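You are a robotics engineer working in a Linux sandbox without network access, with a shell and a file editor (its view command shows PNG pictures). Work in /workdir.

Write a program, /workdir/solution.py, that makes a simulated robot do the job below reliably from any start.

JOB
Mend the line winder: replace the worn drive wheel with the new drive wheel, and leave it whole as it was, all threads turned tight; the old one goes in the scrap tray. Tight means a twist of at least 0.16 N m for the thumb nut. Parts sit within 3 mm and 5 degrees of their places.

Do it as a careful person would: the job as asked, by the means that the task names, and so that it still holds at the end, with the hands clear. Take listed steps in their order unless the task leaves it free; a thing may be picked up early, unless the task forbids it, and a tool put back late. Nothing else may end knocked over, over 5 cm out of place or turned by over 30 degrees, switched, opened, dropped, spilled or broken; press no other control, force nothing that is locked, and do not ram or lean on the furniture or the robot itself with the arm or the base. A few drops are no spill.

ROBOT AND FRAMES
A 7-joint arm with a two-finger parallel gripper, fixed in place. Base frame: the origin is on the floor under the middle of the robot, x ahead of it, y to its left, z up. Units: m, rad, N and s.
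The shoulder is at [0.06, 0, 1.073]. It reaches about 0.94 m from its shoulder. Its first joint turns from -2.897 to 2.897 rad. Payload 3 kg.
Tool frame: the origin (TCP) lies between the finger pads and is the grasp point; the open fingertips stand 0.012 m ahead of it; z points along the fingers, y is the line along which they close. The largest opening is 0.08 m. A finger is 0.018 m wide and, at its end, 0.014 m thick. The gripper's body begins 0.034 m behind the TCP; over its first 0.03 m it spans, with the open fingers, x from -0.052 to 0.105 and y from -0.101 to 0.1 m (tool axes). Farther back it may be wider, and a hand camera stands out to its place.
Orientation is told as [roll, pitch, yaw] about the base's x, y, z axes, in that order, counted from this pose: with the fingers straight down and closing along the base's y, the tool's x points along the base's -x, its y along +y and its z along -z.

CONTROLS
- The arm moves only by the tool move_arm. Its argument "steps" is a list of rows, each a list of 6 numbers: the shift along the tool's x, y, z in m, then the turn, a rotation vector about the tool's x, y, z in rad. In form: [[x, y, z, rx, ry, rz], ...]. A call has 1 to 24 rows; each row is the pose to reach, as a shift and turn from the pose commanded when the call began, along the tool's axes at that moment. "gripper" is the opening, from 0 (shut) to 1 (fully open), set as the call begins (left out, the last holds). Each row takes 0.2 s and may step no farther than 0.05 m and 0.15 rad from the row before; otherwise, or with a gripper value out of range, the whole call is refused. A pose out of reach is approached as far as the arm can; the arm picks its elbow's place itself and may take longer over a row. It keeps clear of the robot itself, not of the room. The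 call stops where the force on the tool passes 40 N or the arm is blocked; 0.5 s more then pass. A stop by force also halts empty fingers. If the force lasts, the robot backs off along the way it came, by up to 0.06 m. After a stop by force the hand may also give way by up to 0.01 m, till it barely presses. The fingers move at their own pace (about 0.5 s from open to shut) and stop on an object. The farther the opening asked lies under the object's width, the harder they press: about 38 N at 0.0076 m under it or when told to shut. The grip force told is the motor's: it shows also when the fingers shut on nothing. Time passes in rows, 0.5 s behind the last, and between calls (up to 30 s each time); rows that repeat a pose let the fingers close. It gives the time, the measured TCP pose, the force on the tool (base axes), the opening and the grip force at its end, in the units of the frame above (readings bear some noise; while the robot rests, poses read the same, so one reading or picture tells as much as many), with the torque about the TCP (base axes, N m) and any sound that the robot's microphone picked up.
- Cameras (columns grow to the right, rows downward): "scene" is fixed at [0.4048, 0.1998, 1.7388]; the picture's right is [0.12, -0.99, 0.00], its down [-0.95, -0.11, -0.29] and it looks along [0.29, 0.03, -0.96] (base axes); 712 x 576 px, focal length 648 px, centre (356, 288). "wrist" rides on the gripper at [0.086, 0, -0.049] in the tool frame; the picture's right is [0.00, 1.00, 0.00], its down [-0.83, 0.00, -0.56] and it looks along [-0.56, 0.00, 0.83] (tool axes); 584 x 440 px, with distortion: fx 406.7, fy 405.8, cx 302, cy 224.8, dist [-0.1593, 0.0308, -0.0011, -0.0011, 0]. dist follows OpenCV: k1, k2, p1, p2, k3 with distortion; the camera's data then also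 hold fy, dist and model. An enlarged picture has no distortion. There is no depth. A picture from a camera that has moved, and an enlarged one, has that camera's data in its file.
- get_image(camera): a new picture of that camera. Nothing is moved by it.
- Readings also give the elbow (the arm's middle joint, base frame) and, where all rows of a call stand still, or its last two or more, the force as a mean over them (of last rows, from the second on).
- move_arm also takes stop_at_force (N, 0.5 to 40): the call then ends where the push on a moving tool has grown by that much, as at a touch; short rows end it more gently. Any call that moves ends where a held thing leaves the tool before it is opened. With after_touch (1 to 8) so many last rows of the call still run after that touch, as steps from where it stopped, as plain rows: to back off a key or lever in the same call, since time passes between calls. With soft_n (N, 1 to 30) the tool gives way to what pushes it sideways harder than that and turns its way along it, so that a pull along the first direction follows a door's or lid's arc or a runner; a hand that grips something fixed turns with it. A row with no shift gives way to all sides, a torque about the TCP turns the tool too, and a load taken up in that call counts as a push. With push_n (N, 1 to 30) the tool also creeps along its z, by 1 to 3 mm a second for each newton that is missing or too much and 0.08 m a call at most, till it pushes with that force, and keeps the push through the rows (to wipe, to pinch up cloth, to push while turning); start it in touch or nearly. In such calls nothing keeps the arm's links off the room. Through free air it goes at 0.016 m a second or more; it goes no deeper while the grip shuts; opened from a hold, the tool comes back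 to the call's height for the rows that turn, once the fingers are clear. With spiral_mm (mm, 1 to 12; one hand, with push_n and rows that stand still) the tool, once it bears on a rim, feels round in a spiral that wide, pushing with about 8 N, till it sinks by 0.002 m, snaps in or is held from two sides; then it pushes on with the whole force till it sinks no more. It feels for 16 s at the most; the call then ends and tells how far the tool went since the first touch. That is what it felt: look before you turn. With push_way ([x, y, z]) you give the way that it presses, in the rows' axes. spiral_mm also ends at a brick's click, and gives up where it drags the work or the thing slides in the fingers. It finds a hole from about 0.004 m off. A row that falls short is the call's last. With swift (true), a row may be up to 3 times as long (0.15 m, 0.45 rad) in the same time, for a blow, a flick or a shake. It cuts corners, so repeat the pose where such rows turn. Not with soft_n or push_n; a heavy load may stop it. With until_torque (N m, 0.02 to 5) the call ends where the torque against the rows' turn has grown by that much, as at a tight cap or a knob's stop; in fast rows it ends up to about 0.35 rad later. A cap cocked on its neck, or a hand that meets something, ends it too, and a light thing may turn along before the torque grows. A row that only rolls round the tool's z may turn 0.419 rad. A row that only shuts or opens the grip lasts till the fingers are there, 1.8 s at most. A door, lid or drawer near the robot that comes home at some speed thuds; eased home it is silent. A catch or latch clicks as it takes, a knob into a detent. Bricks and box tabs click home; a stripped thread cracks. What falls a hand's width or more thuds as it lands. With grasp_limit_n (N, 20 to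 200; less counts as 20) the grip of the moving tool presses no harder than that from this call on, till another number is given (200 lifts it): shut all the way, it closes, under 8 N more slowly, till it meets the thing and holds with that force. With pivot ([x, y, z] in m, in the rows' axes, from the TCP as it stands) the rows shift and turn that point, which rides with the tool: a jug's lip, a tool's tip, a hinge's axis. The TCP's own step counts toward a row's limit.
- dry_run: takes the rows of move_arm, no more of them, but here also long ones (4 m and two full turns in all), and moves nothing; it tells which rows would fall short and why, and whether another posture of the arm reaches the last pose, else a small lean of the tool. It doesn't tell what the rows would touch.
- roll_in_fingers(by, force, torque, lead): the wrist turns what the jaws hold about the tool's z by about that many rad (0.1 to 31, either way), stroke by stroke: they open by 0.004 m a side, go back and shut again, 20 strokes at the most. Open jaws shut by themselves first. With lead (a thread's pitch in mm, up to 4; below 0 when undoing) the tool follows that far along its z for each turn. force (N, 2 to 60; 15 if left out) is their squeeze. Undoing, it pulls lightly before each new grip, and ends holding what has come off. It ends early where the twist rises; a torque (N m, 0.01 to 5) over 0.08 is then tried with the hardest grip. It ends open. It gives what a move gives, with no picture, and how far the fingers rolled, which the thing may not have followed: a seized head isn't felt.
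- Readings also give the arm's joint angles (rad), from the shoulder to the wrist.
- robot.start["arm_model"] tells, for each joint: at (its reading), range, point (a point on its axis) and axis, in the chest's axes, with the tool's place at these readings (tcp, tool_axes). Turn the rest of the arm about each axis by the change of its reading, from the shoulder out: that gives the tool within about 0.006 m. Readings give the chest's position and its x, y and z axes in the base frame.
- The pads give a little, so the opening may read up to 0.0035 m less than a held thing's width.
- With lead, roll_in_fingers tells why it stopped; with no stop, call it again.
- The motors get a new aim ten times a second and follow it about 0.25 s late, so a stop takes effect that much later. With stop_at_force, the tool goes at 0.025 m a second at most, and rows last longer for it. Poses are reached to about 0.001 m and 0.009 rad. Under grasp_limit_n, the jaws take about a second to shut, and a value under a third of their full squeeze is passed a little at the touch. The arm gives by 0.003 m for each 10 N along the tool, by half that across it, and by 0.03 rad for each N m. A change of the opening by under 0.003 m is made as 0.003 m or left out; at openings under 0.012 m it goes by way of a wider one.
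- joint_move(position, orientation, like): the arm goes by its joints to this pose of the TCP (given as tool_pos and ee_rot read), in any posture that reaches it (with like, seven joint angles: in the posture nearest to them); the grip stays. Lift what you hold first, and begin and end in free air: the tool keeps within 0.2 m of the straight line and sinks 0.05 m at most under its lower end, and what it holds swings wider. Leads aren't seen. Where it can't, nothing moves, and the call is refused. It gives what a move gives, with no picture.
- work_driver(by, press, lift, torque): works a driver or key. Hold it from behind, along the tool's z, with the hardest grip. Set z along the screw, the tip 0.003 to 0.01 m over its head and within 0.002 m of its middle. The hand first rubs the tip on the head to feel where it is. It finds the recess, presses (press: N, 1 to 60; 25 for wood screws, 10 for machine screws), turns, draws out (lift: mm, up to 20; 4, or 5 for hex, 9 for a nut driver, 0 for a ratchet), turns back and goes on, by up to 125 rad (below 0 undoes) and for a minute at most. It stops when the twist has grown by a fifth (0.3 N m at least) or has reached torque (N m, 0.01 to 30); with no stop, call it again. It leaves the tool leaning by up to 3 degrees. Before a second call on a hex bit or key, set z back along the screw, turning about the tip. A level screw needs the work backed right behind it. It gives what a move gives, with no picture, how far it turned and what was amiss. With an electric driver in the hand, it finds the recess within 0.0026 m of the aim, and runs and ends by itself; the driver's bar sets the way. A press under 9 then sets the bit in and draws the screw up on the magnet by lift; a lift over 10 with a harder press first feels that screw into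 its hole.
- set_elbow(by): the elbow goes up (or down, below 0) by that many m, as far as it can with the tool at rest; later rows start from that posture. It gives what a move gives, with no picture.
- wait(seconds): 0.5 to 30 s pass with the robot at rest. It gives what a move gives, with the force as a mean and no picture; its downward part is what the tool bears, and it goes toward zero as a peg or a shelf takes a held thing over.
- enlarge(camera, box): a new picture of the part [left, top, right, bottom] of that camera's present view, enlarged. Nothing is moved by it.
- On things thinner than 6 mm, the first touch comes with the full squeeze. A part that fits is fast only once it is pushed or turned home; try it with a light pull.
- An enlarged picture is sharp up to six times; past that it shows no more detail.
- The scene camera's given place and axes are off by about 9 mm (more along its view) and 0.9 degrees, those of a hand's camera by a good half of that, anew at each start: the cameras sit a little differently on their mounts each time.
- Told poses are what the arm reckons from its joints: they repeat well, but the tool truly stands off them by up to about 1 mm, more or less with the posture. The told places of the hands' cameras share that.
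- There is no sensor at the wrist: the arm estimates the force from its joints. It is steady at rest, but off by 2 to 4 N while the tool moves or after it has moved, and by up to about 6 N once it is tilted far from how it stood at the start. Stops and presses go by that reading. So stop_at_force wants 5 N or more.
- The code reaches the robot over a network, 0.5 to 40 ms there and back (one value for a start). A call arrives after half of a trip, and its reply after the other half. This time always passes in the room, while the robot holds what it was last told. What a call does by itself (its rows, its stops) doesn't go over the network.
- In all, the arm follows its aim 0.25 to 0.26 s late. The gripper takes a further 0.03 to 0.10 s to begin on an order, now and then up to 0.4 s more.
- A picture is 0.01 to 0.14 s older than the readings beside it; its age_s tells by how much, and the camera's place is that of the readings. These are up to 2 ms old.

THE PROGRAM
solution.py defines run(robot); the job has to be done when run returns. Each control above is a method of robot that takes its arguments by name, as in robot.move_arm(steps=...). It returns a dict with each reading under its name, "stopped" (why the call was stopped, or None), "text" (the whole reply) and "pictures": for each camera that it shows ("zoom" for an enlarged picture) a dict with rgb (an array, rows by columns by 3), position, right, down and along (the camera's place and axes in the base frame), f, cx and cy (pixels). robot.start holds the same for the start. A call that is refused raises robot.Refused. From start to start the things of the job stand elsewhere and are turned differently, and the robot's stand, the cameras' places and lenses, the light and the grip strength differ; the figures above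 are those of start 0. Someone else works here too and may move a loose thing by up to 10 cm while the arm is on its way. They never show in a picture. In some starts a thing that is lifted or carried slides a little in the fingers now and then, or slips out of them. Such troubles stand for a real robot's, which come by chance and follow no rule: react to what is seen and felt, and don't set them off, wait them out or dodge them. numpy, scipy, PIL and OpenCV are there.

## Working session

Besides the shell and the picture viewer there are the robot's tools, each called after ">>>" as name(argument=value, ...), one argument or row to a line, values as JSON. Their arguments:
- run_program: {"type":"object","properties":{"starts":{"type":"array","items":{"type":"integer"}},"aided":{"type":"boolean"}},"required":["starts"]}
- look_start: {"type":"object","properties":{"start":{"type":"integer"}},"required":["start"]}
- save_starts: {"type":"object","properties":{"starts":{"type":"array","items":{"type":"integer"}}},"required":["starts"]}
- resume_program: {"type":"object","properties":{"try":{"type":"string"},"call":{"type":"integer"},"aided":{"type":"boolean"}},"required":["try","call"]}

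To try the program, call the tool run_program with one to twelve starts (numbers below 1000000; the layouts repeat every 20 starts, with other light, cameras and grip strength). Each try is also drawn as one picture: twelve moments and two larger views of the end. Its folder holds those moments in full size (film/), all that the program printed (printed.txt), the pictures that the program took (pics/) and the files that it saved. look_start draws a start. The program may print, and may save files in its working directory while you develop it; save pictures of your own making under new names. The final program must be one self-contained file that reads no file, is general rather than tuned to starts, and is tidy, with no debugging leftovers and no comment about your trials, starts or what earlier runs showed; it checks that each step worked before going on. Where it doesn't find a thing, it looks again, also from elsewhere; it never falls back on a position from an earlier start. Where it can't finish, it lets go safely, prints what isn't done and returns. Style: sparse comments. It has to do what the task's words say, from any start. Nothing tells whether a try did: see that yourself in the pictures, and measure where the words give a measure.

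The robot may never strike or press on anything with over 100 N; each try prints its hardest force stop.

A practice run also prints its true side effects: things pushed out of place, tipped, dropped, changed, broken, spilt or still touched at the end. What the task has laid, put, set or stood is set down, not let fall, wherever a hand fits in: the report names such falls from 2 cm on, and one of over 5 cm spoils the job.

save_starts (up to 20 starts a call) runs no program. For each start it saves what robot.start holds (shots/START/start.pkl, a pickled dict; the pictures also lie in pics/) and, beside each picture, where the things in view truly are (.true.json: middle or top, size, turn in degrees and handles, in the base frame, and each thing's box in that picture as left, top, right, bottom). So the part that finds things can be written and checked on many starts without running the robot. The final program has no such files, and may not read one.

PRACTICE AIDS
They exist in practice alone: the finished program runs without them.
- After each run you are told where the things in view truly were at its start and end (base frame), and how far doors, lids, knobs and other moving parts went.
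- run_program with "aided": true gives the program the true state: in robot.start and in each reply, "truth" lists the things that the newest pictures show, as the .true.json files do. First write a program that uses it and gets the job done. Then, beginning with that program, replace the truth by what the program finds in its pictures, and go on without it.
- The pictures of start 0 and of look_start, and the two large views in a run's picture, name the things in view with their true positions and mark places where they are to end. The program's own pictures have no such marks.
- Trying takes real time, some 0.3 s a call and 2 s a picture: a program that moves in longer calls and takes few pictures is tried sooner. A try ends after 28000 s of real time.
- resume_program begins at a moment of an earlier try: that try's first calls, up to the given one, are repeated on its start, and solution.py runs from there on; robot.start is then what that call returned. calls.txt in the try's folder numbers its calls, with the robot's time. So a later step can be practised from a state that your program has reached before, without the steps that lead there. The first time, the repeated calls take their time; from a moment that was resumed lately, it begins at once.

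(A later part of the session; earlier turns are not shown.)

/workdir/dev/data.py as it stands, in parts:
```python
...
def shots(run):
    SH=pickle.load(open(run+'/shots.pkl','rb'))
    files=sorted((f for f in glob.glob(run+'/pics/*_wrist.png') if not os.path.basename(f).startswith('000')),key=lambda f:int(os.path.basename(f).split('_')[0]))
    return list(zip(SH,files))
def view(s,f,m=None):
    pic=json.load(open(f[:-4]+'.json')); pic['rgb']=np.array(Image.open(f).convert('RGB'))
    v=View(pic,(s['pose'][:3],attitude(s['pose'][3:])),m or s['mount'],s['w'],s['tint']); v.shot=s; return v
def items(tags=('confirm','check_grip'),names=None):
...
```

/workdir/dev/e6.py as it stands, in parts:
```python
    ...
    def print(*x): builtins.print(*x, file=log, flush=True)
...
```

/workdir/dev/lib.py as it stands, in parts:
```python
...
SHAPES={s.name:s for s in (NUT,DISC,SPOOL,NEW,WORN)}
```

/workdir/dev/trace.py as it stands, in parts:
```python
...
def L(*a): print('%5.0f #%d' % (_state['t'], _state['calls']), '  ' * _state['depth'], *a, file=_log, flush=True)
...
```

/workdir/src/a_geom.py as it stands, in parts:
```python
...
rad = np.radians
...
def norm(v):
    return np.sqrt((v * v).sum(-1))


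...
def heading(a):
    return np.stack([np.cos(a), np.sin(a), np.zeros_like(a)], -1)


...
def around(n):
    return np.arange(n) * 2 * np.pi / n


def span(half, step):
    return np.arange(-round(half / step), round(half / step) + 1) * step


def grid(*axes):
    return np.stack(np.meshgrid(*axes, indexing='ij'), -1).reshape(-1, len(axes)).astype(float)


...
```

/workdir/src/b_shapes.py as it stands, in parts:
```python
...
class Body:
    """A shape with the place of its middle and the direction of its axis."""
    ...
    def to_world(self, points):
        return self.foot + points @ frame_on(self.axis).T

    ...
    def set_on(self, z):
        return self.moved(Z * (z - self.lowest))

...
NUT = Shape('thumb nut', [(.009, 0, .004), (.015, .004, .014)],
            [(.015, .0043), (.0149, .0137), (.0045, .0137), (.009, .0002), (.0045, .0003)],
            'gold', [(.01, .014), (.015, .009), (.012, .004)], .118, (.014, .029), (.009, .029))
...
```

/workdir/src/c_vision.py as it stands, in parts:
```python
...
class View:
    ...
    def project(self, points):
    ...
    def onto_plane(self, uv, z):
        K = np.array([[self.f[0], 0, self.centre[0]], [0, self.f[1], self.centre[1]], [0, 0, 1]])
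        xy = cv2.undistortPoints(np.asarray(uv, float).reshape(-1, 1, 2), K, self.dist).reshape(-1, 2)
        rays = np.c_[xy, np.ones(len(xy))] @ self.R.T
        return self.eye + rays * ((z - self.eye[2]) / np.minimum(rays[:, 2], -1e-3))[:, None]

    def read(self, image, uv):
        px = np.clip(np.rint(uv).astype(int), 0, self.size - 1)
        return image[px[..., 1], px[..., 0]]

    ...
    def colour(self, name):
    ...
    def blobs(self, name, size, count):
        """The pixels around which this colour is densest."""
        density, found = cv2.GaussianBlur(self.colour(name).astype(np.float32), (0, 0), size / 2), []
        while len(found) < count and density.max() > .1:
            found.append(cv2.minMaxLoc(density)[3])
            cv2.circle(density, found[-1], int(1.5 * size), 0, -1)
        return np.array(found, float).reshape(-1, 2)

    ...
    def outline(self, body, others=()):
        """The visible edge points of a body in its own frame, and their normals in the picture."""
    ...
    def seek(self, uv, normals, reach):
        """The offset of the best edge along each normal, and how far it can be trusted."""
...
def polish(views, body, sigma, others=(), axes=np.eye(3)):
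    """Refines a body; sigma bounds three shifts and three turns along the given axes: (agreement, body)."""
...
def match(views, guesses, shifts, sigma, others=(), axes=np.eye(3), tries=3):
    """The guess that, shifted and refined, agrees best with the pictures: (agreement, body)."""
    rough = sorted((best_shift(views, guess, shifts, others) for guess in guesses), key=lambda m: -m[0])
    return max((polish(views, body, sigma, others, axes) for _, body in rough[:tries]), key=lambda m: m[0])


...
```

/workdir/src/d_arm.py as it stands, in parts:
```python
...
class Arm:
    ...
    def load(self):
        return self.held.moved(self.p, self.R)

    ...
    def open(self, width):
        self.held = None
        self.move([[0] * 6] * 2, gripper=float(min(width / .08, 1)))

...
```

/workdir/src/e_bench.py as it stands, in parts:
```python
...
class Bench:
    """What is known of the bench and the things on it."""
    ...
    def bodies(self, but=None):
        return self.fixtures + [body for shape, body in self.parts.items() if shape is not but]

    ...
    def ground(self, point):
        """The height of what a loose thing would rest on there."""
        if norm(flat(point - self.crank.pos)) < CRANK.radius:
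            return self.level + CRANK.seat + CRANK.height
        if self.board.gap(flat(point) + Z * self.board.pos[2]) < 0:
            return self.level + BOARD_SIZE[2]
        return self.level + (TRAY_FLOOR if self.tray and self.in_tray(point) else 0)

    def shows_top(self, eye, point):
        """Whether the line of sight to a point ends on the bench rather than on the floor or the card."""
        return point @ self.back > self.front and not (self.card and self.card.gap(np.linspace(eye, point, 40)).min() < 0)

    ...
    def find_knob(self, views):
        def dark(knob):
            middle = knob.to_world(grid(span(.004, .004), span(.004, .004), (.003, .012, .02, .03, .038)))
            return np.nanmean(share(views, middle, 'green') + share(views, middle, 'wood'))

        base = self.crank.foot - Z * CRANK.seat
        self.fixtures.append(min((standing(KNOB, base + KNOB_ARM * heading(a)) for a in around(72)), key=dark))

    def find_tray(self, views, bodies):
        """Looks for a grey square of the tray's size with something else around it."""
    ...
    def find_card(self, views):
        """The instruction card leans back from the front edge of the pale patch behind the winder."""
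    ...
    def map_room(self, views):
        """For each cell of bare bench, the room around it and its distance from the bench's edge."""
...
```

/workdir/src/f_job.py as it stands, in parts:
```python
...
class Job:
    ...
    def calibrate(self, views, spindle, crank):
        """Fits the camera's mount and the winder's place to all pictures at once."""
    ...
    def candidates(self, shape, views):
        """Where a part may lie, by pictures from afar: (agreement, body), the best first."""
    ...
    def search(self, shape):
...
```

View /workdir/pics/a.png

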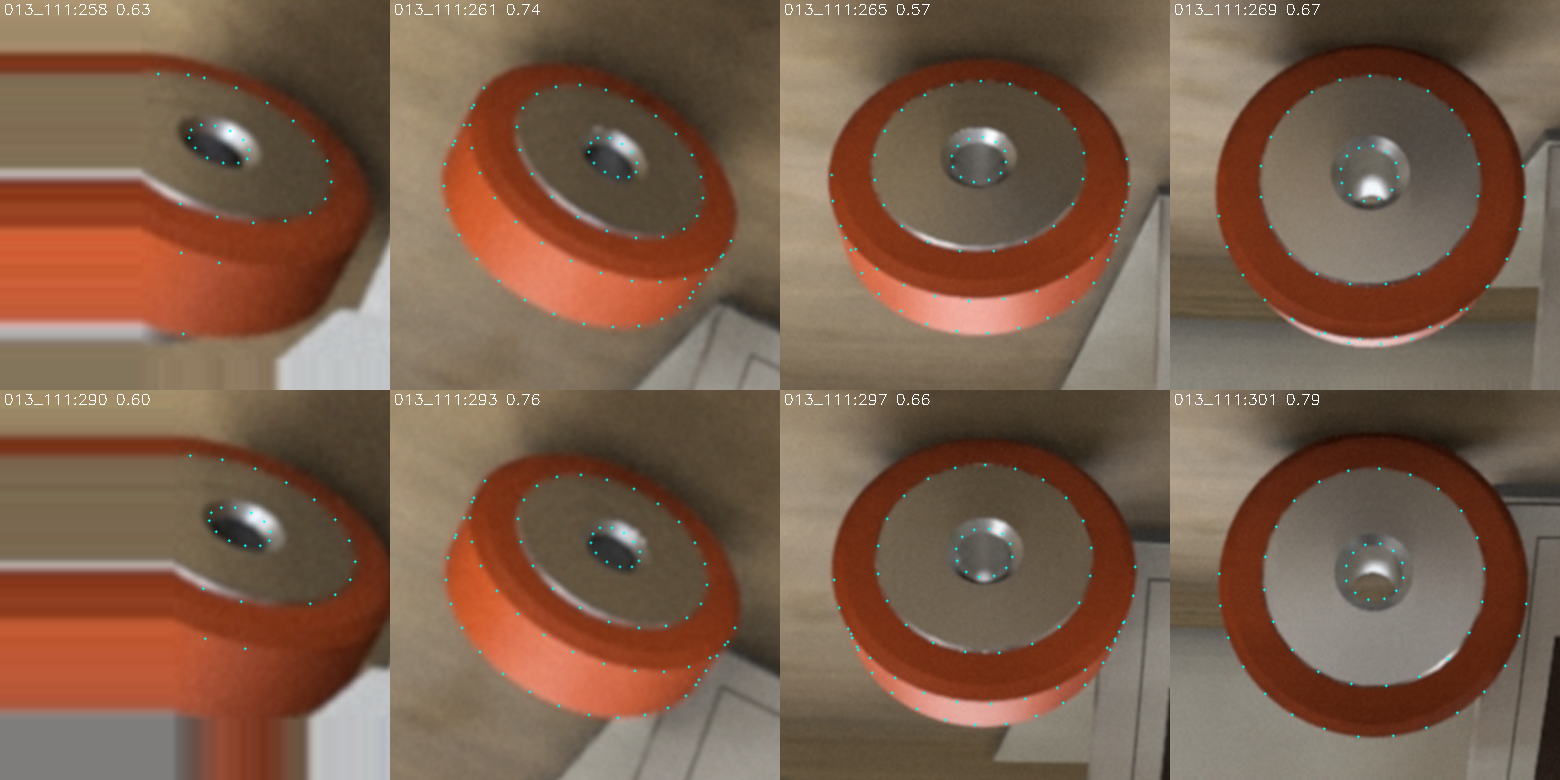

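```bash
cd /workdir; cp -r src dev/src_013; cat > dev/replay.py <<'E'
exec(open('dev/data.py').read().split('M={')[0]); exec('def shots'+open('dev/data.py').read().split('def shots')[1].split('def items')[0])
import re
def bench_of(run):
    """the Bench as the survey leaves it"""
    S=shots(run); log=open(run+'/log.txt').read()
    m=re.search(r'#(\d+) +calibrate -> \(True, \[(.*?)\], \[(.*?)\]',log)
    n=int(m[1]); mount=S[-1][0]['mount']; tint=S[-1][0]['tint']
    V=[view(h,f,mount) for h,f in S if h['call']<=n]
    for v in V: v.tint=tint
    V=V[-10:]
    job=Job.__new__(Job); job.arm=type('A',(),dict(mount=mount))()
    sp,cr=(np.array(m[k].split(),float) for k in (2,3))
    good,sp,cr=job.calibrate(V,sp,cr)
    b=job.bench=Bench(sp,cr); b.find_knob(V); b.find_tray(V[:3],b.bodies()); b.find_card(V[:4]); b.map_room(V[:4])
    job.mount=job.arm.mount; job.tint=tint
    return job
def examines(run):
    """(shape, guess, shots) of each examine"""
    S=shots(run); L=open(run+'/log.txt').read().split('\n')
    for i,l in enumerate(L):
        m=re.search(r'#(\d+) +examine (\w+) \[(.*?)\] tilt (\d+)',l)
        if not m: continue
        e=[re.search(r'#(\d+) +examine ->',x) for x in L[i:]]; e=[x for x in e if x]
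        if not e: continue
        shape=[s for k,s in SHAPES.items() if k.startswith(m[2])][0]
        yield shape,np.array(m[3].split(),float),[x for x in S if int(m[1])<x[0]['call']<=int(e[0][1])]
E
cat > dev/t17.py <<'E'
exec(open('dev/replay.py').read())
def support(views,body,others=()):
    out=[]
    for v in views:
        p,n=v.outline(body,others); o,t=v.seek(v.project(body.to_world(p)),n,2.5); out.append(t*np.exp(-(o/1.3)**2))
    return np.concatenate(out)
for run in sorted(glob.glob('runs/01[23]_*')):
    ex=[e for e in examines(run) if not e[0].two_way]
    if not ex: continue
    try: job=bench_of(run)
    except Exception as e: print(run,e); continue
    B=job.bench
    for shape,pos,S in ex:
        t=S[-1][0]['truth'].get(shape.name) or S[0][0]['truth'].get(shape.name)
        if not t or norm(pos-t['centre'])>.02: continue
        V=[view(h,f) for h,f in S]; others=B.fixtures
        tl=rad(t.get('tilt',0)); c=np.array(t['centre'])+Z*.0005
        _,b=match(V,[Body(shape,c,heading(a)*np.sin(tl)+Z*np.cos(tl)) for a in around(24 if .2<tl<3 else 1)],grid(span(.002,.001),span(.002,.001),[0]),[.002,.002,.001,.02,.02,.1],others)
        w=b.foot+b.axis*shape.waist[0]; r=Body(shape,2*w-b.pos,-b.axis); r=r.set_on(b.lowest)
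        res=[]
        for x in (b,r):
            s,x=polish(V,x,[.002,.002,.0007,.02,.02,.05],others); e=support(V,x,others)
            res+=[s,(e-.1).sum(),(e-.25).sum()]
        print(run[5:],S[0][0]['call'],shape.name[:4],t.get('tilt'),'true %.2f %5.1f %5.1f  rev %.2f %5.1f %5.1f'%tuple(res),'z %.3f'%c[2])
E
ulimit -v 3500000; time python dev/t17.py
```

```text
012_start101 270 thum 0 true 0.77 105.2  81.6  rev 0.55  93.9  62.4 z 0.865
012_start102 315 thum 0 true 0.70  99.1  74.2  rev 0.49  83.5  51.7 z 0.865
012_start102 326 thum 0 true 0.78 108.2  84.2  rev 0.57 100.0  68.4 z 0.865
012_start102 371 thum 0 true 0.66  92.5  67.6  rev 0.48  83.1  50.1 z 0.865
012_start102 382 thum 0 true 0.75 106.1  81.7  rev 0.58 102.5  70.7 z 0.865
012_start102 429 thum 0 true 0.71 101.7  76.8  rev 0.50  85.3  53.3 z 0.865
012_start102 440 thum 0 true 0.74 106.4  81.5  rev 0.57  98.6  67.1 z 0.865
012_start102 485 thum 0 true 0.67  94.3  69.4  rev 0.49  84.1  52.1 z 0.865
012_start102 496 thum 0 true 0.74 104.9  80.4  rev 0.55  94.9  63.1 z 0.865
012_start102 544 thum 0 true 0.67  94.2  69.3  rev 0.49  82.7  50.7 z 0.865
012_start102 555 thum 0 true 0.74 102.8  78.8  rev 0.54  92.5  61.0 z 0.865
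012_start102 599 thum 0 true 0.69  97.8  72.9  rev 0.49  87.1  53.9 z 0.865
012_start102 610 thum 0 true 0.74 103.0  79.0  rev 0.55  94.9  63.4 z 0.865
012_start102 657 thum 0 true 0.68  96.2  71.3  rev 0.49  81.9  50.1 z 0.865
012_start102 668 thum 0 true 0.79 110.4  86.3  rev 0.60 106.0  74.5 z 0.865
012_start102 715 thum 0 true 0.66  92.6  67.7  rev 0.46  76.9  45.1 z 0.865
012_start102 726 thum 0 true 0.78 109.1  84.9  rev 0.56  96.9  65.2 z 0.865
012_start102 772 thum 0 true 0.69  98.3  73.4  rev 0.49  85.0  52.0 z 0.865
012_start102 783 thum 0 true 0.78 110.7  86.3  rev 0.59 103.7  72.1 z 0.865
012_start102 826 thum 0 true 0.71 100.1  75.4  rev 0.50  84.7  52.9 z 0.865
012_start102 837 thum 0 true 0.75 106.5  81.7  rev 0.55  95.1  63.6 z 0.865
012_start102 920 thum 0 true 0.74 106.8  81.9  rev 0.53  92.1  60.3 z 0.865
012_start103 285 thum 0 true 0.77 106.4  82.4  rev 0.54  91.9  60.4 z 0.865
012_start104 228 thum 0 true 0.83 120.8  96.1  rev 0.45  73.2  41.5 z 0.747
012_start104 270 thum 0 true 0.76 103.9  80.4  rev 0.57  98.3  66.9 z 0.865
012_start105 247 thum 0 true 0.75 102.6  78.7  rev 0.59 104.7  72.9 z 0.865
012_start106 44 thum 0 true 0.85 121.6  97.2  rev 0.56  95.2  63.9 z 0.873
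012_start106 283 thum 0 true 0.79 109.7  86.0  rev 0.56  96.1  64.9 z 0.865
012_start13 313 thum 0 true 0.81 111.6  88.1  rev 0.60 104.1  72.6 z 0.865
012_start16 235 thum 0 true 0.87 125.2 100.9  rev 0.55  94.4  63.1 z 0.747
013_start107 52 thum 180 true 0.68 123.4  91.7  rev 0.73 102.3  77.9 z 0.747
013_start108 87 thum 0 true 0.81 116.5  92.1  rev 0.52  87.6  56.1 z 0.747
013_start109 58 thum 0 true 0.86 122.7  98.5  rev 0.52  86.9  55.7 z 0.747
013_start109 178 worn 0 true 0.84 204.4 162.8  rev 0.41  84.0  43.9 z 0.799
013_start109 236 new  0 true 0.86 209.2 167.7  rev 0.37  73.2  33.2 z 0.753
013_start109 443 thum 0 true 0.84 117.5  93.7  rev 0.51  83.8  52.9 z 0.747
013_start110 55 thum 180 true 0.70 125.8  94.1  rev 0.74 105.1  80.5 z 0.747
013_start110 164 worn 0 true 0.58 134.5  92.8  rev 0.34  64.7  24.5 z 0.757
013_start110 197 new  0 true 0.66 162.6 119.4  rev 0.41  91.0  50.7 z 0.753
013_start110 372 thum 0 true 0.61  83.5  59.0  rev 0.42  66.0  34.9 z 0.747
013_start111 59 thum 0 true 0.65  90.2  65.6  rev 0.47  78.9  47.2 z 0.747
013_start111 152 worn 0 true 0.71 172.1 129.8  rev 0.36  67.9  28.0 z 0.757
013_start111 186 new  180 true 0.51  94.6  59.8  rev 0.32  55.7  18.2 z 0.753
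013_start111 203 new  180 true 0.46  82.4  47.8  rev 0.34  59.5  21.8 z 0.753
013_start111 225 new  180 true 0.63 122.4  87.5  rev 0.42  79.7  42.0 z 0.753
013_start111 258 new  90 true 0.65 114.1  83.2  rev 0.59 101.8  70.7 z 0.764
013_start111 290 new  90 true 0.66 109.9  80.6  rev 0.58  92.5  63.7 z 0.764
013_start111 310 new  90 true 0.47 118.4  72.8  rev 0.42  91.5  48.2 z 0.764
013_start111 343 new  180 true 0.62 139.5  99.3  rev 0.26  54.8  11.2 z 0.753
013_start111 376 new  90 true 0.63 158.8 114.1  rev 0.52 123.0  79.1 z 0.764
013_start111 397 new  90 true 0.51 140.5  96.3  rev 0.45 114.6  70.8 z 0.764
013_start111 440 new  180 true 0.67 154.4 114.1  rev 0.27  55.2  11.6 z 0.753
013_start112 75 thum 0 true 0.83 120.2  95.6  rev 0.52  87.6  56.1 z 0.747
013_start112 170 worn 0 true 0.79 190.7 149.2  rev 0.42  85.6  45.6 z 0.799
013_start112 229 new  0 true 0.88 227.3 183.8  rev 0.42  86.6  46.4 z 0.753
013_start112 421 thum 0 true 0.83 119.1  94.7  rev 0.52  87.6  56.1 z 0.747
013_start114 72 thum 0 true 0.77 110.0  85.4  rev 0.50  82.8  51.6 z 0.747
013_start115 55 thum 180 true 0.34  67.2  35.7  rev 0.32  47.8  23.2 z 0.747
real	1m41.439s
user	1m36.167s
sys	0m0.695s
```

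```bash
cd /workdir; grep -h "examine ->" runs/013_*/log.txt | sed 's/.*examine -> (//' | awk '{print}' | sort | cut -c1-110 | head -42; grep -h -m3 "clamp.*0.76" runs/013_start10[78]/log.txt | cut -c1-200; python - <<'E'
import json,glob
t=json.load(open(glob.glob('/workdir/shots/0/pics/*scene.true.json')[0]))
for x in (t if isinstance(t,list) else t.get('things',t)): print(x)
E
```

```text
0.0000, wound [1.0854 -0.2133 0.7527] tilt 83 err[28.4 -6.3 -19.3] ttilt 109)
0.1010, clamp [0.5360 0.0515 0.7698] tilt 57 err[-196.0 -54.5 23.8] ttilt 0)
0.1141, clamp [0.5560 0.1378 0.7507] tilt 88 err[-230.0 -12.2 -15.3] ttilt 0)
0.1174, wound [0.8094 0.0847 0.8077] tilt 1 err[-247.6 291.7 35.7] ttilt 109)
0.1283, clamp [0.4874 0.4339 0.7633] tilt 83 err[-185.6 250.9 -2.7] ttilt 0)
0.1364, clamp [0.5192 0.0670 0.7590] tilt 87 err[-153.8 -116.0 -7.0] ttilt 0)
0.1400, clamp [0.5549 0.1295 0.7545] tilt 65 err[-231.1 -20.5 -11.5] ttilt 0)
0.1430, clamp [0.5520 0.1331 0.7542] tilt 65 err[-234.0 -16.9 -11.8] ttilt 0)
0.1464, wound [1.0758 -0.2073 0.7553] tilt 78 err[18.8 -0.3 -16.7] ttilt 109)
0.1515, worn [0.4074 0.5928 0.7509] tilt 94 err[11.4 203.8 -6.1] ttilt 0)
0.1589, worn [0.3863 0.5708 0.7536] tilt 106 err[-9.7 181.8 -3.4] ttilt 0)
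0.1805, clamp [0.5041 0.1186 0.7598] tilt 85 err[-227.9 12.6 13.8] ttilt 0)
0.3129, thumb [0.9407 -0.0815 0.7448] tilt 91 err[172.7 -283.5 -2.2] ttilt 0)
0.3569, wound [1.0803 -0.2196 0.7536] tilt 54 err[23.3 -12.6 -18.4] ttilt 109)
0.4003, new [0.8760 0.2559 0.7650] tilt 94 err[1.0 1.9 1.0] ttilt 90)
0.4014, thumb [0.8928 -0.1234 0.7274] tilt 91 err[124.8 -325.4 -19.6] ttilt 0)
0.4041, wound [1.0530 -0.2064 0.7751] tilt 65 err[-4.0 0.6 3.1] ttilt 109)
0.4124, thumb [0.8955 -0.1261 0.7630] tilt 67 err[127.5 -328.1 16.0] ttilt 0)
0.4255, wound [1.0554 -0.2069 0.7733] tilt 63 err[-1.6 0.1 1.3] ttilt 109)
0.4601, new [0.8710 0.2359 0.7654] tilt 90 err[-7.0 -7.1 1.4] ttilt 90)
0.4711, new [0.9100 0.2135 0.7516] tilt 178 err[1.0 1.5 -1.4] ttilt 180)
0.4742, thumb [1.0123 -0.0820 0.7489] tilt 80 err[245.3 -213.0 1.9] ttilt 0)
0.4758, thumb [1.0453 -0.1758 0.7427] tilt 73 err[242.3 -341.8 -4.3] ttilt 0)
0.4891, thumb [0.9629 -0.1250 0.7398] tilt 86 err[195.9 -256.0 -7.2] ttilt 0)
0.4978, thumb [0.9629 -0.1240 0.7462] tilt 86 err[195.9 -255.0 -0.8] ttilt 0)
0.4996, new [0.9093 0.2135 0.7509] tilt 179 err[0.3 1.5 -2.1] ttilt 180)
0.5129, thumb [0.9276 -0.1594 0.7410] tilt 92 err[124.6 -325.4 -6.0] ttilt 0)
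0.5215, new [0.8713 0.2365 0.7637] tilt 91 err[-6.7 -6.5 -0.3] ttilt 90)
0.5305, wound [1.0580 -0.2095 0.7706] tilt 59 err[1.0 -2.5 -1.4] ttilt 109)
0.5360, wound [1.0547 -0.2058 0.7721] tilt 78 err[-2.3 1.2 0.1] ttilt 109)
0.5692, new [0.8692 0.2485 0.7657] tilt 90 err[-5.8 -5.5 1.7] ttilt 90)
0.5716, wound [1.0550 -0.2092 0.7739] tilt 65 err[-2.0 -2.2 1.9] ttilt 109)
0.5723, new [0.8029 0.0997 0.7519] tilt 180 err[0.9 -0.3 -1.1] ttilt 180)
0.5833, worn [0.3947 0.3901 0.7575] tilt 0 err[-1.3 1.1 0.5] ttilt 0)
0.5918, wound [1.0546 -0.2104 0.7753] tilt 68 err[-2.4 -3.4 3.3] ttilt 109)
0.6068, wound [1.0550 -0.2091 0.7734] tilt 66 err[-2.0 -2.1 1.4] ttilt 109)
0.6091, thumb [0.7157 0.1454 0.7475] tilt 0 err[0.7 -0.6 0.5] ttilt 0)
0.6264, new [0.9095 0.2132 0.7517] tilt 178 err[0.5 1.2 -1.3] ttilt 180)
0.6416, thumb [0.7662 0.1311 0.7479] tilt 0 err[-0.8 1.1 0.9] ttilt 0)
0.6433, clamp [0.6734 0.1825 0.7644] tilt 0 err[0.4 -0.5 -1.6] ttilt 0)
0.6546, new [0.8798 0.2395 0.7655] tilt 89 err[1.8 2.5 1.5] ttilt 90)
0.6568, wound [0.8631 0.2686 0.7645] tilt 89 err[-0.9 1.6 -0.5] ttilt 90)
  284 #77    candidates -> ((0.6075, clamp [0.7854 0.1508 0.7615] tilt 5 err[-0.6 0.8 -4.5] ttilt 0), (0.6020, clamp [0.7854 0.1508 0.7615] tilt 6 err[-0.6 0.8 -4.5] ttilt 0), (0.5970, clamp [0.7852 0
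  284 #77    examine clamp [0.7854 0.1508 0.7615] tilt 5 err[-0.6 0.8 -4.5] ttilt 0
  298 #85      match -> (0.7327, clamp [0.7857 0.1499 0.7662] tilt 1 err[-0.3 -0.1 0.2] ttilt 0)
  333 #112    candidates -> ((0.8350, clamp [0.6735 0.1834 0.7589] tilt 2 err[0.5 0.4 -7.1] ttilt 0), (0.8272, clamp [0.6736 0.1829 0.7616] tilt 4 err[0.6 -0.1 -4.4] ttilt 0), (0.8074, clamp [0.6737 0
  343 #119      match -> (0.6880, clamp [0.6736 0.1828 0.7662] tilt 179 err[0.6 -0.2 0.2] ttilt 0)
  343 #119    examine -> (0.6780, clamp [0.6736 0.1828 0.7644] tilt 0 err[0.6 -0.2 -1.6] ttilt 0)
{'name': 'new drive wheel', 'centre': [0.895, 0.111, 0.753], 'size': [0.047, 0.047, 0.026], 'yaw': -135.0, 'tilt': 0, 'foot_top_z': [0.74, 0.766], 'box': [435, 167, 465, 196]}
{'name': 'wound spool', 'centre': [0.739, 0.301, 0.821], 'size': [0.048, 0.048, 0.05], 'yaw': -45.0, 'tilt': 0, 'foot_top_z': [0.796, 0.846], 'box': [306, 221, 341, 263]}
{'name': 'clamp disc', 'centre': [0.739, 0.301, 0.852], 'size': [0.037, 0.037, 0.012], 'yaw': -45.0, 'tilt': 0, 'foot_top_z': [0.846, 0.858], 'box': [310, 225, 336, 248]}
{'name': 'thumb nut', 'centre': [0.739, 0.301, 0.865], 'size': [0.029, 0.029, 0.014], 'yaw': -45.0, 'tilt': 0, 'foot_top_z': [0.858, 0.872], 'box': [311, 220, 333, 242]}
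{'name': 'worn drive wheel', 'centre': [0.739, 0.301, 0.783], 'size': [0.047, 0.047, 0.026], 'yaw': -45.0, 'tilt': 0, 'foot_top_z': [0.77, 0.796], 'box': [311, 252, 341, 267]}
{'name': 'scrap', 'top': [0.502, 0.495, 0.744], 'size': [0.104, 0.104], 'yaw': -45.0}
```

```bash
cd /workdir; grep "examine -> (0.[45].*thumb.*err\[[0-9][0-9][0-9]" runs/013_*/log.txt | cut -c1-120; grep "examine -> (0.[45].*wound" runs/013_*/log.txt | cut -c1-120 | head -3
```

```text
runs/013_start108/log.txt:  260 #56    examine -> (0.4124, thumb [0.8955 -0.1261 0.7630] tilt 67 err[127.5 -328.1 16.0] 
runs/013_start108/log.txt:  282 #76    examine -> (0.4014, thumb [0.8928 -0.1234 0.7274] tilt 91 err[124.8 -325.4 -19.6]
runs/013_start112/log.txt:  263 #59    examine -> (0.4742, thumb [1.0123 -0.0820 0.7489] tilt 80 err[245.3 -213.0 1.9] t
runs/013_start112/log.txt:  268 #65    examine -> (0.4978, thumb [0.9629 -0.1240 0.7462] tilt 86 err[195.9 -255.0 -0.8] 
runs/013_start112/log.txt:  756 #411    examine -> (0.4891, thumb [0.9629 -0.1250 0.7398] tilt 86 err[195.9 -256.0 -7.2]
runs/013_start114/log.txt:  282 #58    examine -> (0.4758, thumb [1.0453 -0.1758 0.7427] tilt 73 err[242.3 -341.8 -4.3] 
runs/013_start114/log.txt:  288 #64    examine -> (0.5129, thumb [0.9276 -0.1594 0.7410] tilt 92 err[124.6 -325.4 -6.0] 
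runs/013_start115/log.txt:  353 #118    examine -> (0.5716, wound [1.0550 -0.2092 0.7739] tilt 65 err[-2.0 -2.2 1.9] tti
runs/013_start115/log.txt:  365 #128    examine -> (0.5360, wound [1.0547 -0.2058 0.7721] tilt 78 err[-2.3 1.2 0.1] ttil
runs/013_start115/log.txt:  402 #163    examine -> (0.5918, wound [1.0546 -0.2104 0.7753] tilt 68 err[-2.4 -3.4 3.3] tti
```

```bash
cd /workdir; python dev/last.py 013_start108:53 013_start108:56 013_start112:51 013_start112:65 013_start114:64 013_start115:118; python - <<'E'
import cv2
a=cv2.imread('/workdir/pics/a.png'); cv2.imwrite('/workdir/pics/a.png',cv2.resize(a,None,fx=.85,fy=.85,interpolation=cv2.INTER_AREA))
E
dev/lg 013_start112 240 290 260 | grep -v "match ->"
```

```text
  240 #39    ! roll_in_fingers [0.7386, 0.2299, 0.8848] [0.002, -0.002, -2.253] F [-0.9, 1.3, -2.3] w 0.0288 ['fingers rolled: -9.425\nstrokes: 4\nit has come off its thread and is still held']
  243 #42  park
  248 #45    DROP ('thumb nut', False) from [0.766 0.131 0.885] rel spindle [0.028 -0.099 0.145] tilt 0
  249 #46    ! move_arm [0.7678, 0.1308, 0.856] [0.0, 0.0, 2.44] F [-0.4, 0.9, -1.0] w 0.0585 ['heard: thud']
  249 #46  park RAISED Mishap test drop
  249 #46  back_off
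  250 #47  search thumb nut
  253 #50    candidates -> ((0.0208, thumb [0.7387 0.2298 0.8826] tilt 0 err[-28.3 98.8 135.6] tt 0))
  256 #53    candidates -> ((0.4852, thumb [1.0105 -0.0820 0.7563] tilt 74 err[243.5 -213.0 9.3] tt 0), (0.4822, thumb [0.9635 -0.1231 0.7549] tilt 74 err[196.5 -254.1 7.9] tt 0), (0.4820, thumb [1.0108 -0.0821 0.7552] tilt 74 err[243.8 -213.1 8.2] tt 0), (0.4
  256 #53    examine thumb [1.0105 -0.0820 0.7563] tilt 74 err[243.5 -213.0 9.3] tt 0
  263 #59    examine -> (0.4742, thumb [1.0123 -0.0820 0.7489] tilt 80 err[245.3 -213.0 1.9] tt 0)
  263 #59    examine thumb [0.9635 -0.1231 0.7549] tilt 74 err[196.5 -254.1 7.9] tt 0
  268 #65    examine -> (0.4978, thumb [0.9629 -0.1240 0.7462] tilt 86 err[195.9 -255.0 -0.8] tt 0)
  274 #68    candidates -> ((0.0797, thumb [0.7388 0.2318 0.8675] tilt 0 err[-28.2 100.8 120.5] tt 0))
  277 #71    candidates -> ((0.9086, thumb [0.7666 0.1296 0.7426] tilt 5 err[-0.4 -1.4 -4.4] tt 0), (0.0778, thumb [0.7384 0.2304 0.8659] tilt 0 err[-28.6 99.4 118.9] tt 0))
  277 #71    examine thumb [0.7666 0.1296 0.7426] tilt 5 err[-0.4 -1.4 -4.4] tt 0
  290 #78    examine -> (0.8301, thumb [0.7674 0.1308 0.7473] tilt 0 err[0.4 -0.2 0.3] tt 0)
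  290 #78  search -> thumb [0.7674 0.1308 0.7473] tilt 0 err[0.4 -0.2 0.3] tt 0
  290 #78  pick clamp [0.7388 0.2302 0.8523] tilt 0 err[-0.2 0.2 0.3] tt 0
  290 #79    plan_grip -> ([0.739 0.230 0.860 2.749 0.000 0.000], 0.0365, True)
```

View /workdir/pics/a.png

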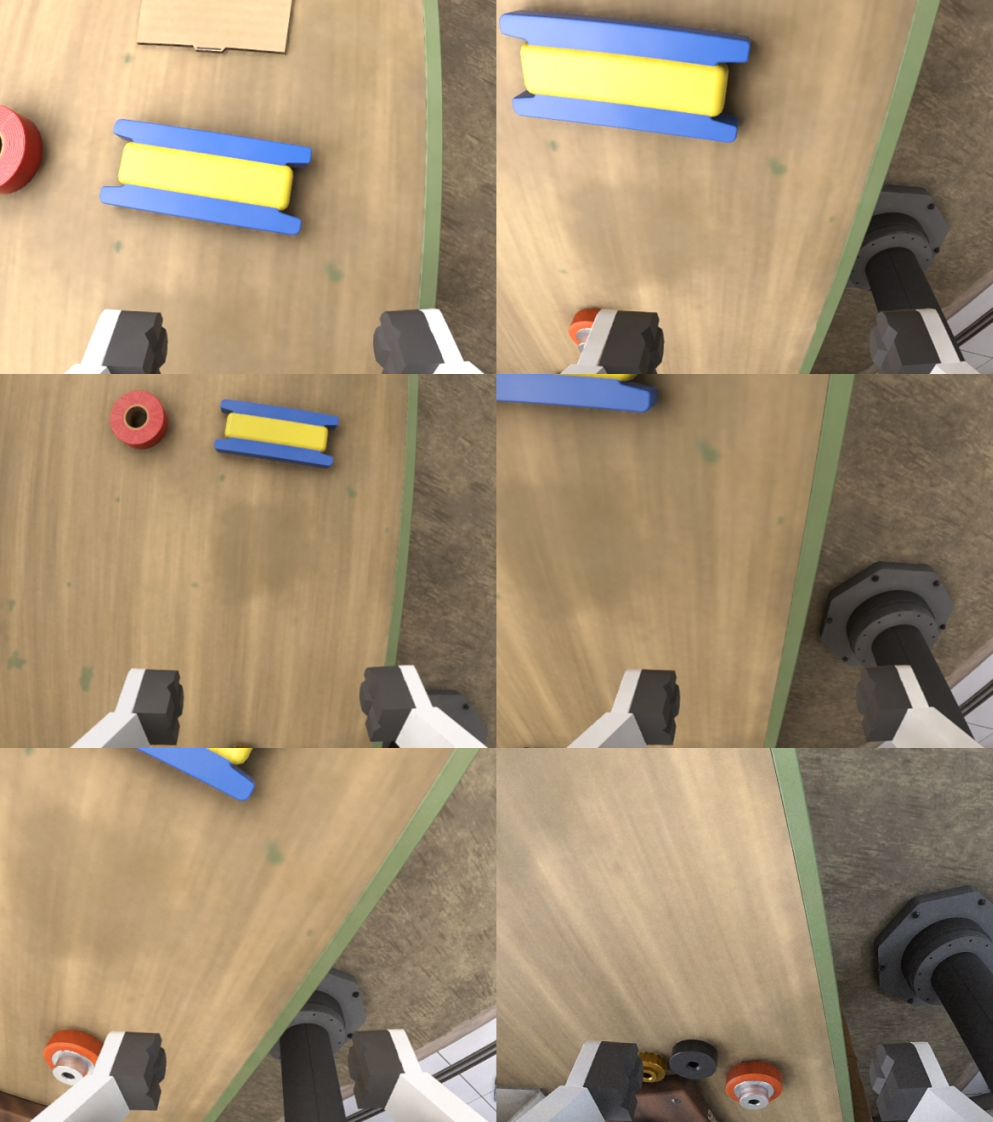

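```bash
cd /workdir; python dev/last.py 013_start112:50 013_start110:109 013_start110:251 013_start110:366; python - <<'E'
import cv2
a=cv2.imread('/workdir/pics/a.png'); cv2.imwrite('/workdir/pics/a.png',cv2.resize(a,None,fx=.85,fy=.85,interpolation=cv2.INTER_AREA))
E
```

```text
(no output)
```

View /workdir/pics/a.png

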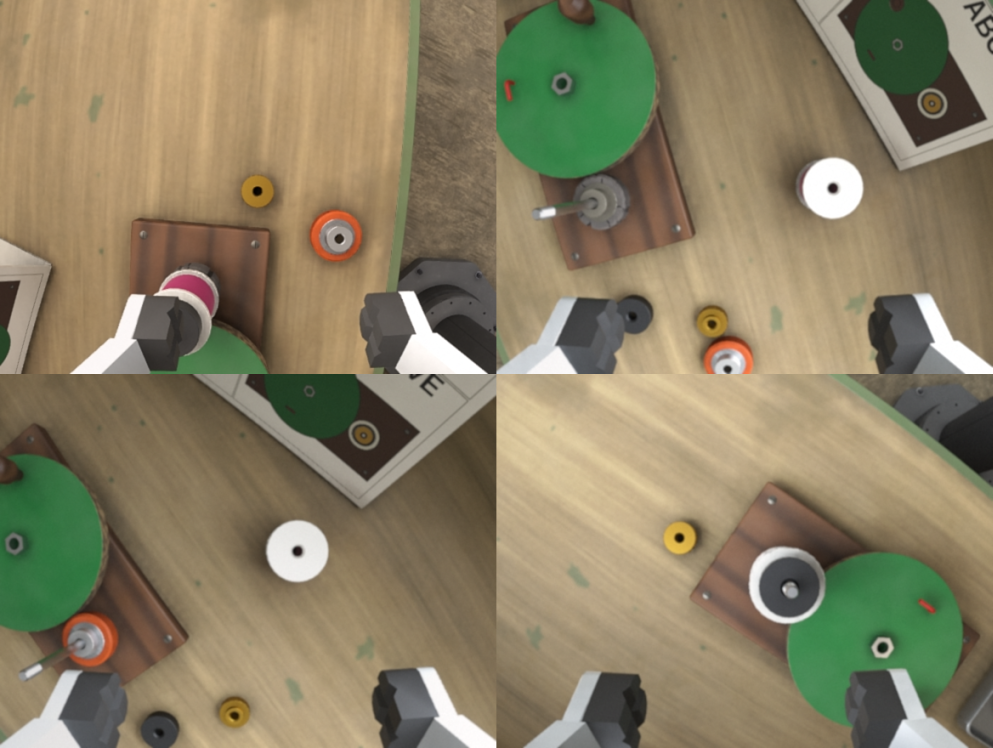

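```bash
cd /workdir; cat > dev/t18.py <<'E'
exec(open('dev/replay.py').read())
for run,call in (('runs/013_start112',50),('runs/013_start110',366)):
    job=bench_of(run); B=job.bench
    h,f=[x for x in shots(run) if x[0]['call']>=call][0]; v=view(h,f)
    size=v.f[0]*NUT.radius/(v.eye[2]-B.level)
    print(v.colour('gold').sum(), size, v.blobs('gold',size,40), v.project(np.array(h['truth']['thumb nut']['centre'])))
    for uv in v.blobs('gold',size,40)[:3]:
        p=v.onto_plane(uv,B.level+.007)[0]; print(p,B.shows_top(v.eye,p),B.ground(v.onto_plane(uv,B.level+.04)[0]))
    B.parts.pop(NUT); print(job.candidates(NUT,[v]))
E
python dev/t18.py
```

```text
1162 18.48186523706437 [[303. 225.]
 [282. 208.]
 [282. 242.]
 [311. 199.]
 [320. 246.]
 [330. 220.]] [303.3823 224.9743]
[0.7672 0.1312 0.7473] True 0.740329516092396
[0.7884 0.1351 0.7473] True 0.740329516092396
[0.7678 0.1529 0.7473] True 0.740329516092396
[(np.float64(0.029618122915038195), Body(shape=Shape(name='thumb nut', solids=[(0.009, 0, 0.004), (0.015, 0.004, 0.014)], rings=[(0.015, 0.0043), (0.0149, 0.0137), (0.0045, 0.0137), (0.009, 0.0002), (0.0045, 0.0003)], paint='gold', skin=[(0.01, 0.014), (0.015, 0.009), (0.012, 0.004)], seat=0.118, hold=(0.014, 0.029), waist=(0.009, 0.029), lean=0.0, two_way=False), pos=array([0.7387, 0.2298, 0.8826]), axis=array([0., 0., 1.])))]
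1225 18.544552709069308 [[216. 192.]
 [243. 191.]
 [199. 213.]
 [229. 216.]
 [190. 184.]
 [227. 167.]] [217.264 191.591]
[0.716  0.1462 0.7475] True 0.7404845871033654
[0.6946 0.1494 0.7475] True 0.7404845871033654
[0.7328 0.16   0.7475] True 0.7404845871033654
[(np.float64(0.09943472445024457), Body(shape=Shape(name='thumb nut', solids=[(0.009, 0, 0.004), (0.015, 0.004, 0.014)], rings=[(0.015, 0.0043), (0.0149, 0.0137), (0.0045, 0.0137), (0.009, 0.0002), (0.0045, 0.0003)], paint='gold', skin=[(0.01, 0.014), (0.015, 0.009), (0.012, 0.004)], seat=0.118, hold=(0.014, 0.029), waist=(0.009, 0.029), lean=0.0, two_way=False), pos=array([0.6338, 0.1933, 0.8683]), axis=array([0., 0., 1.])))]
```

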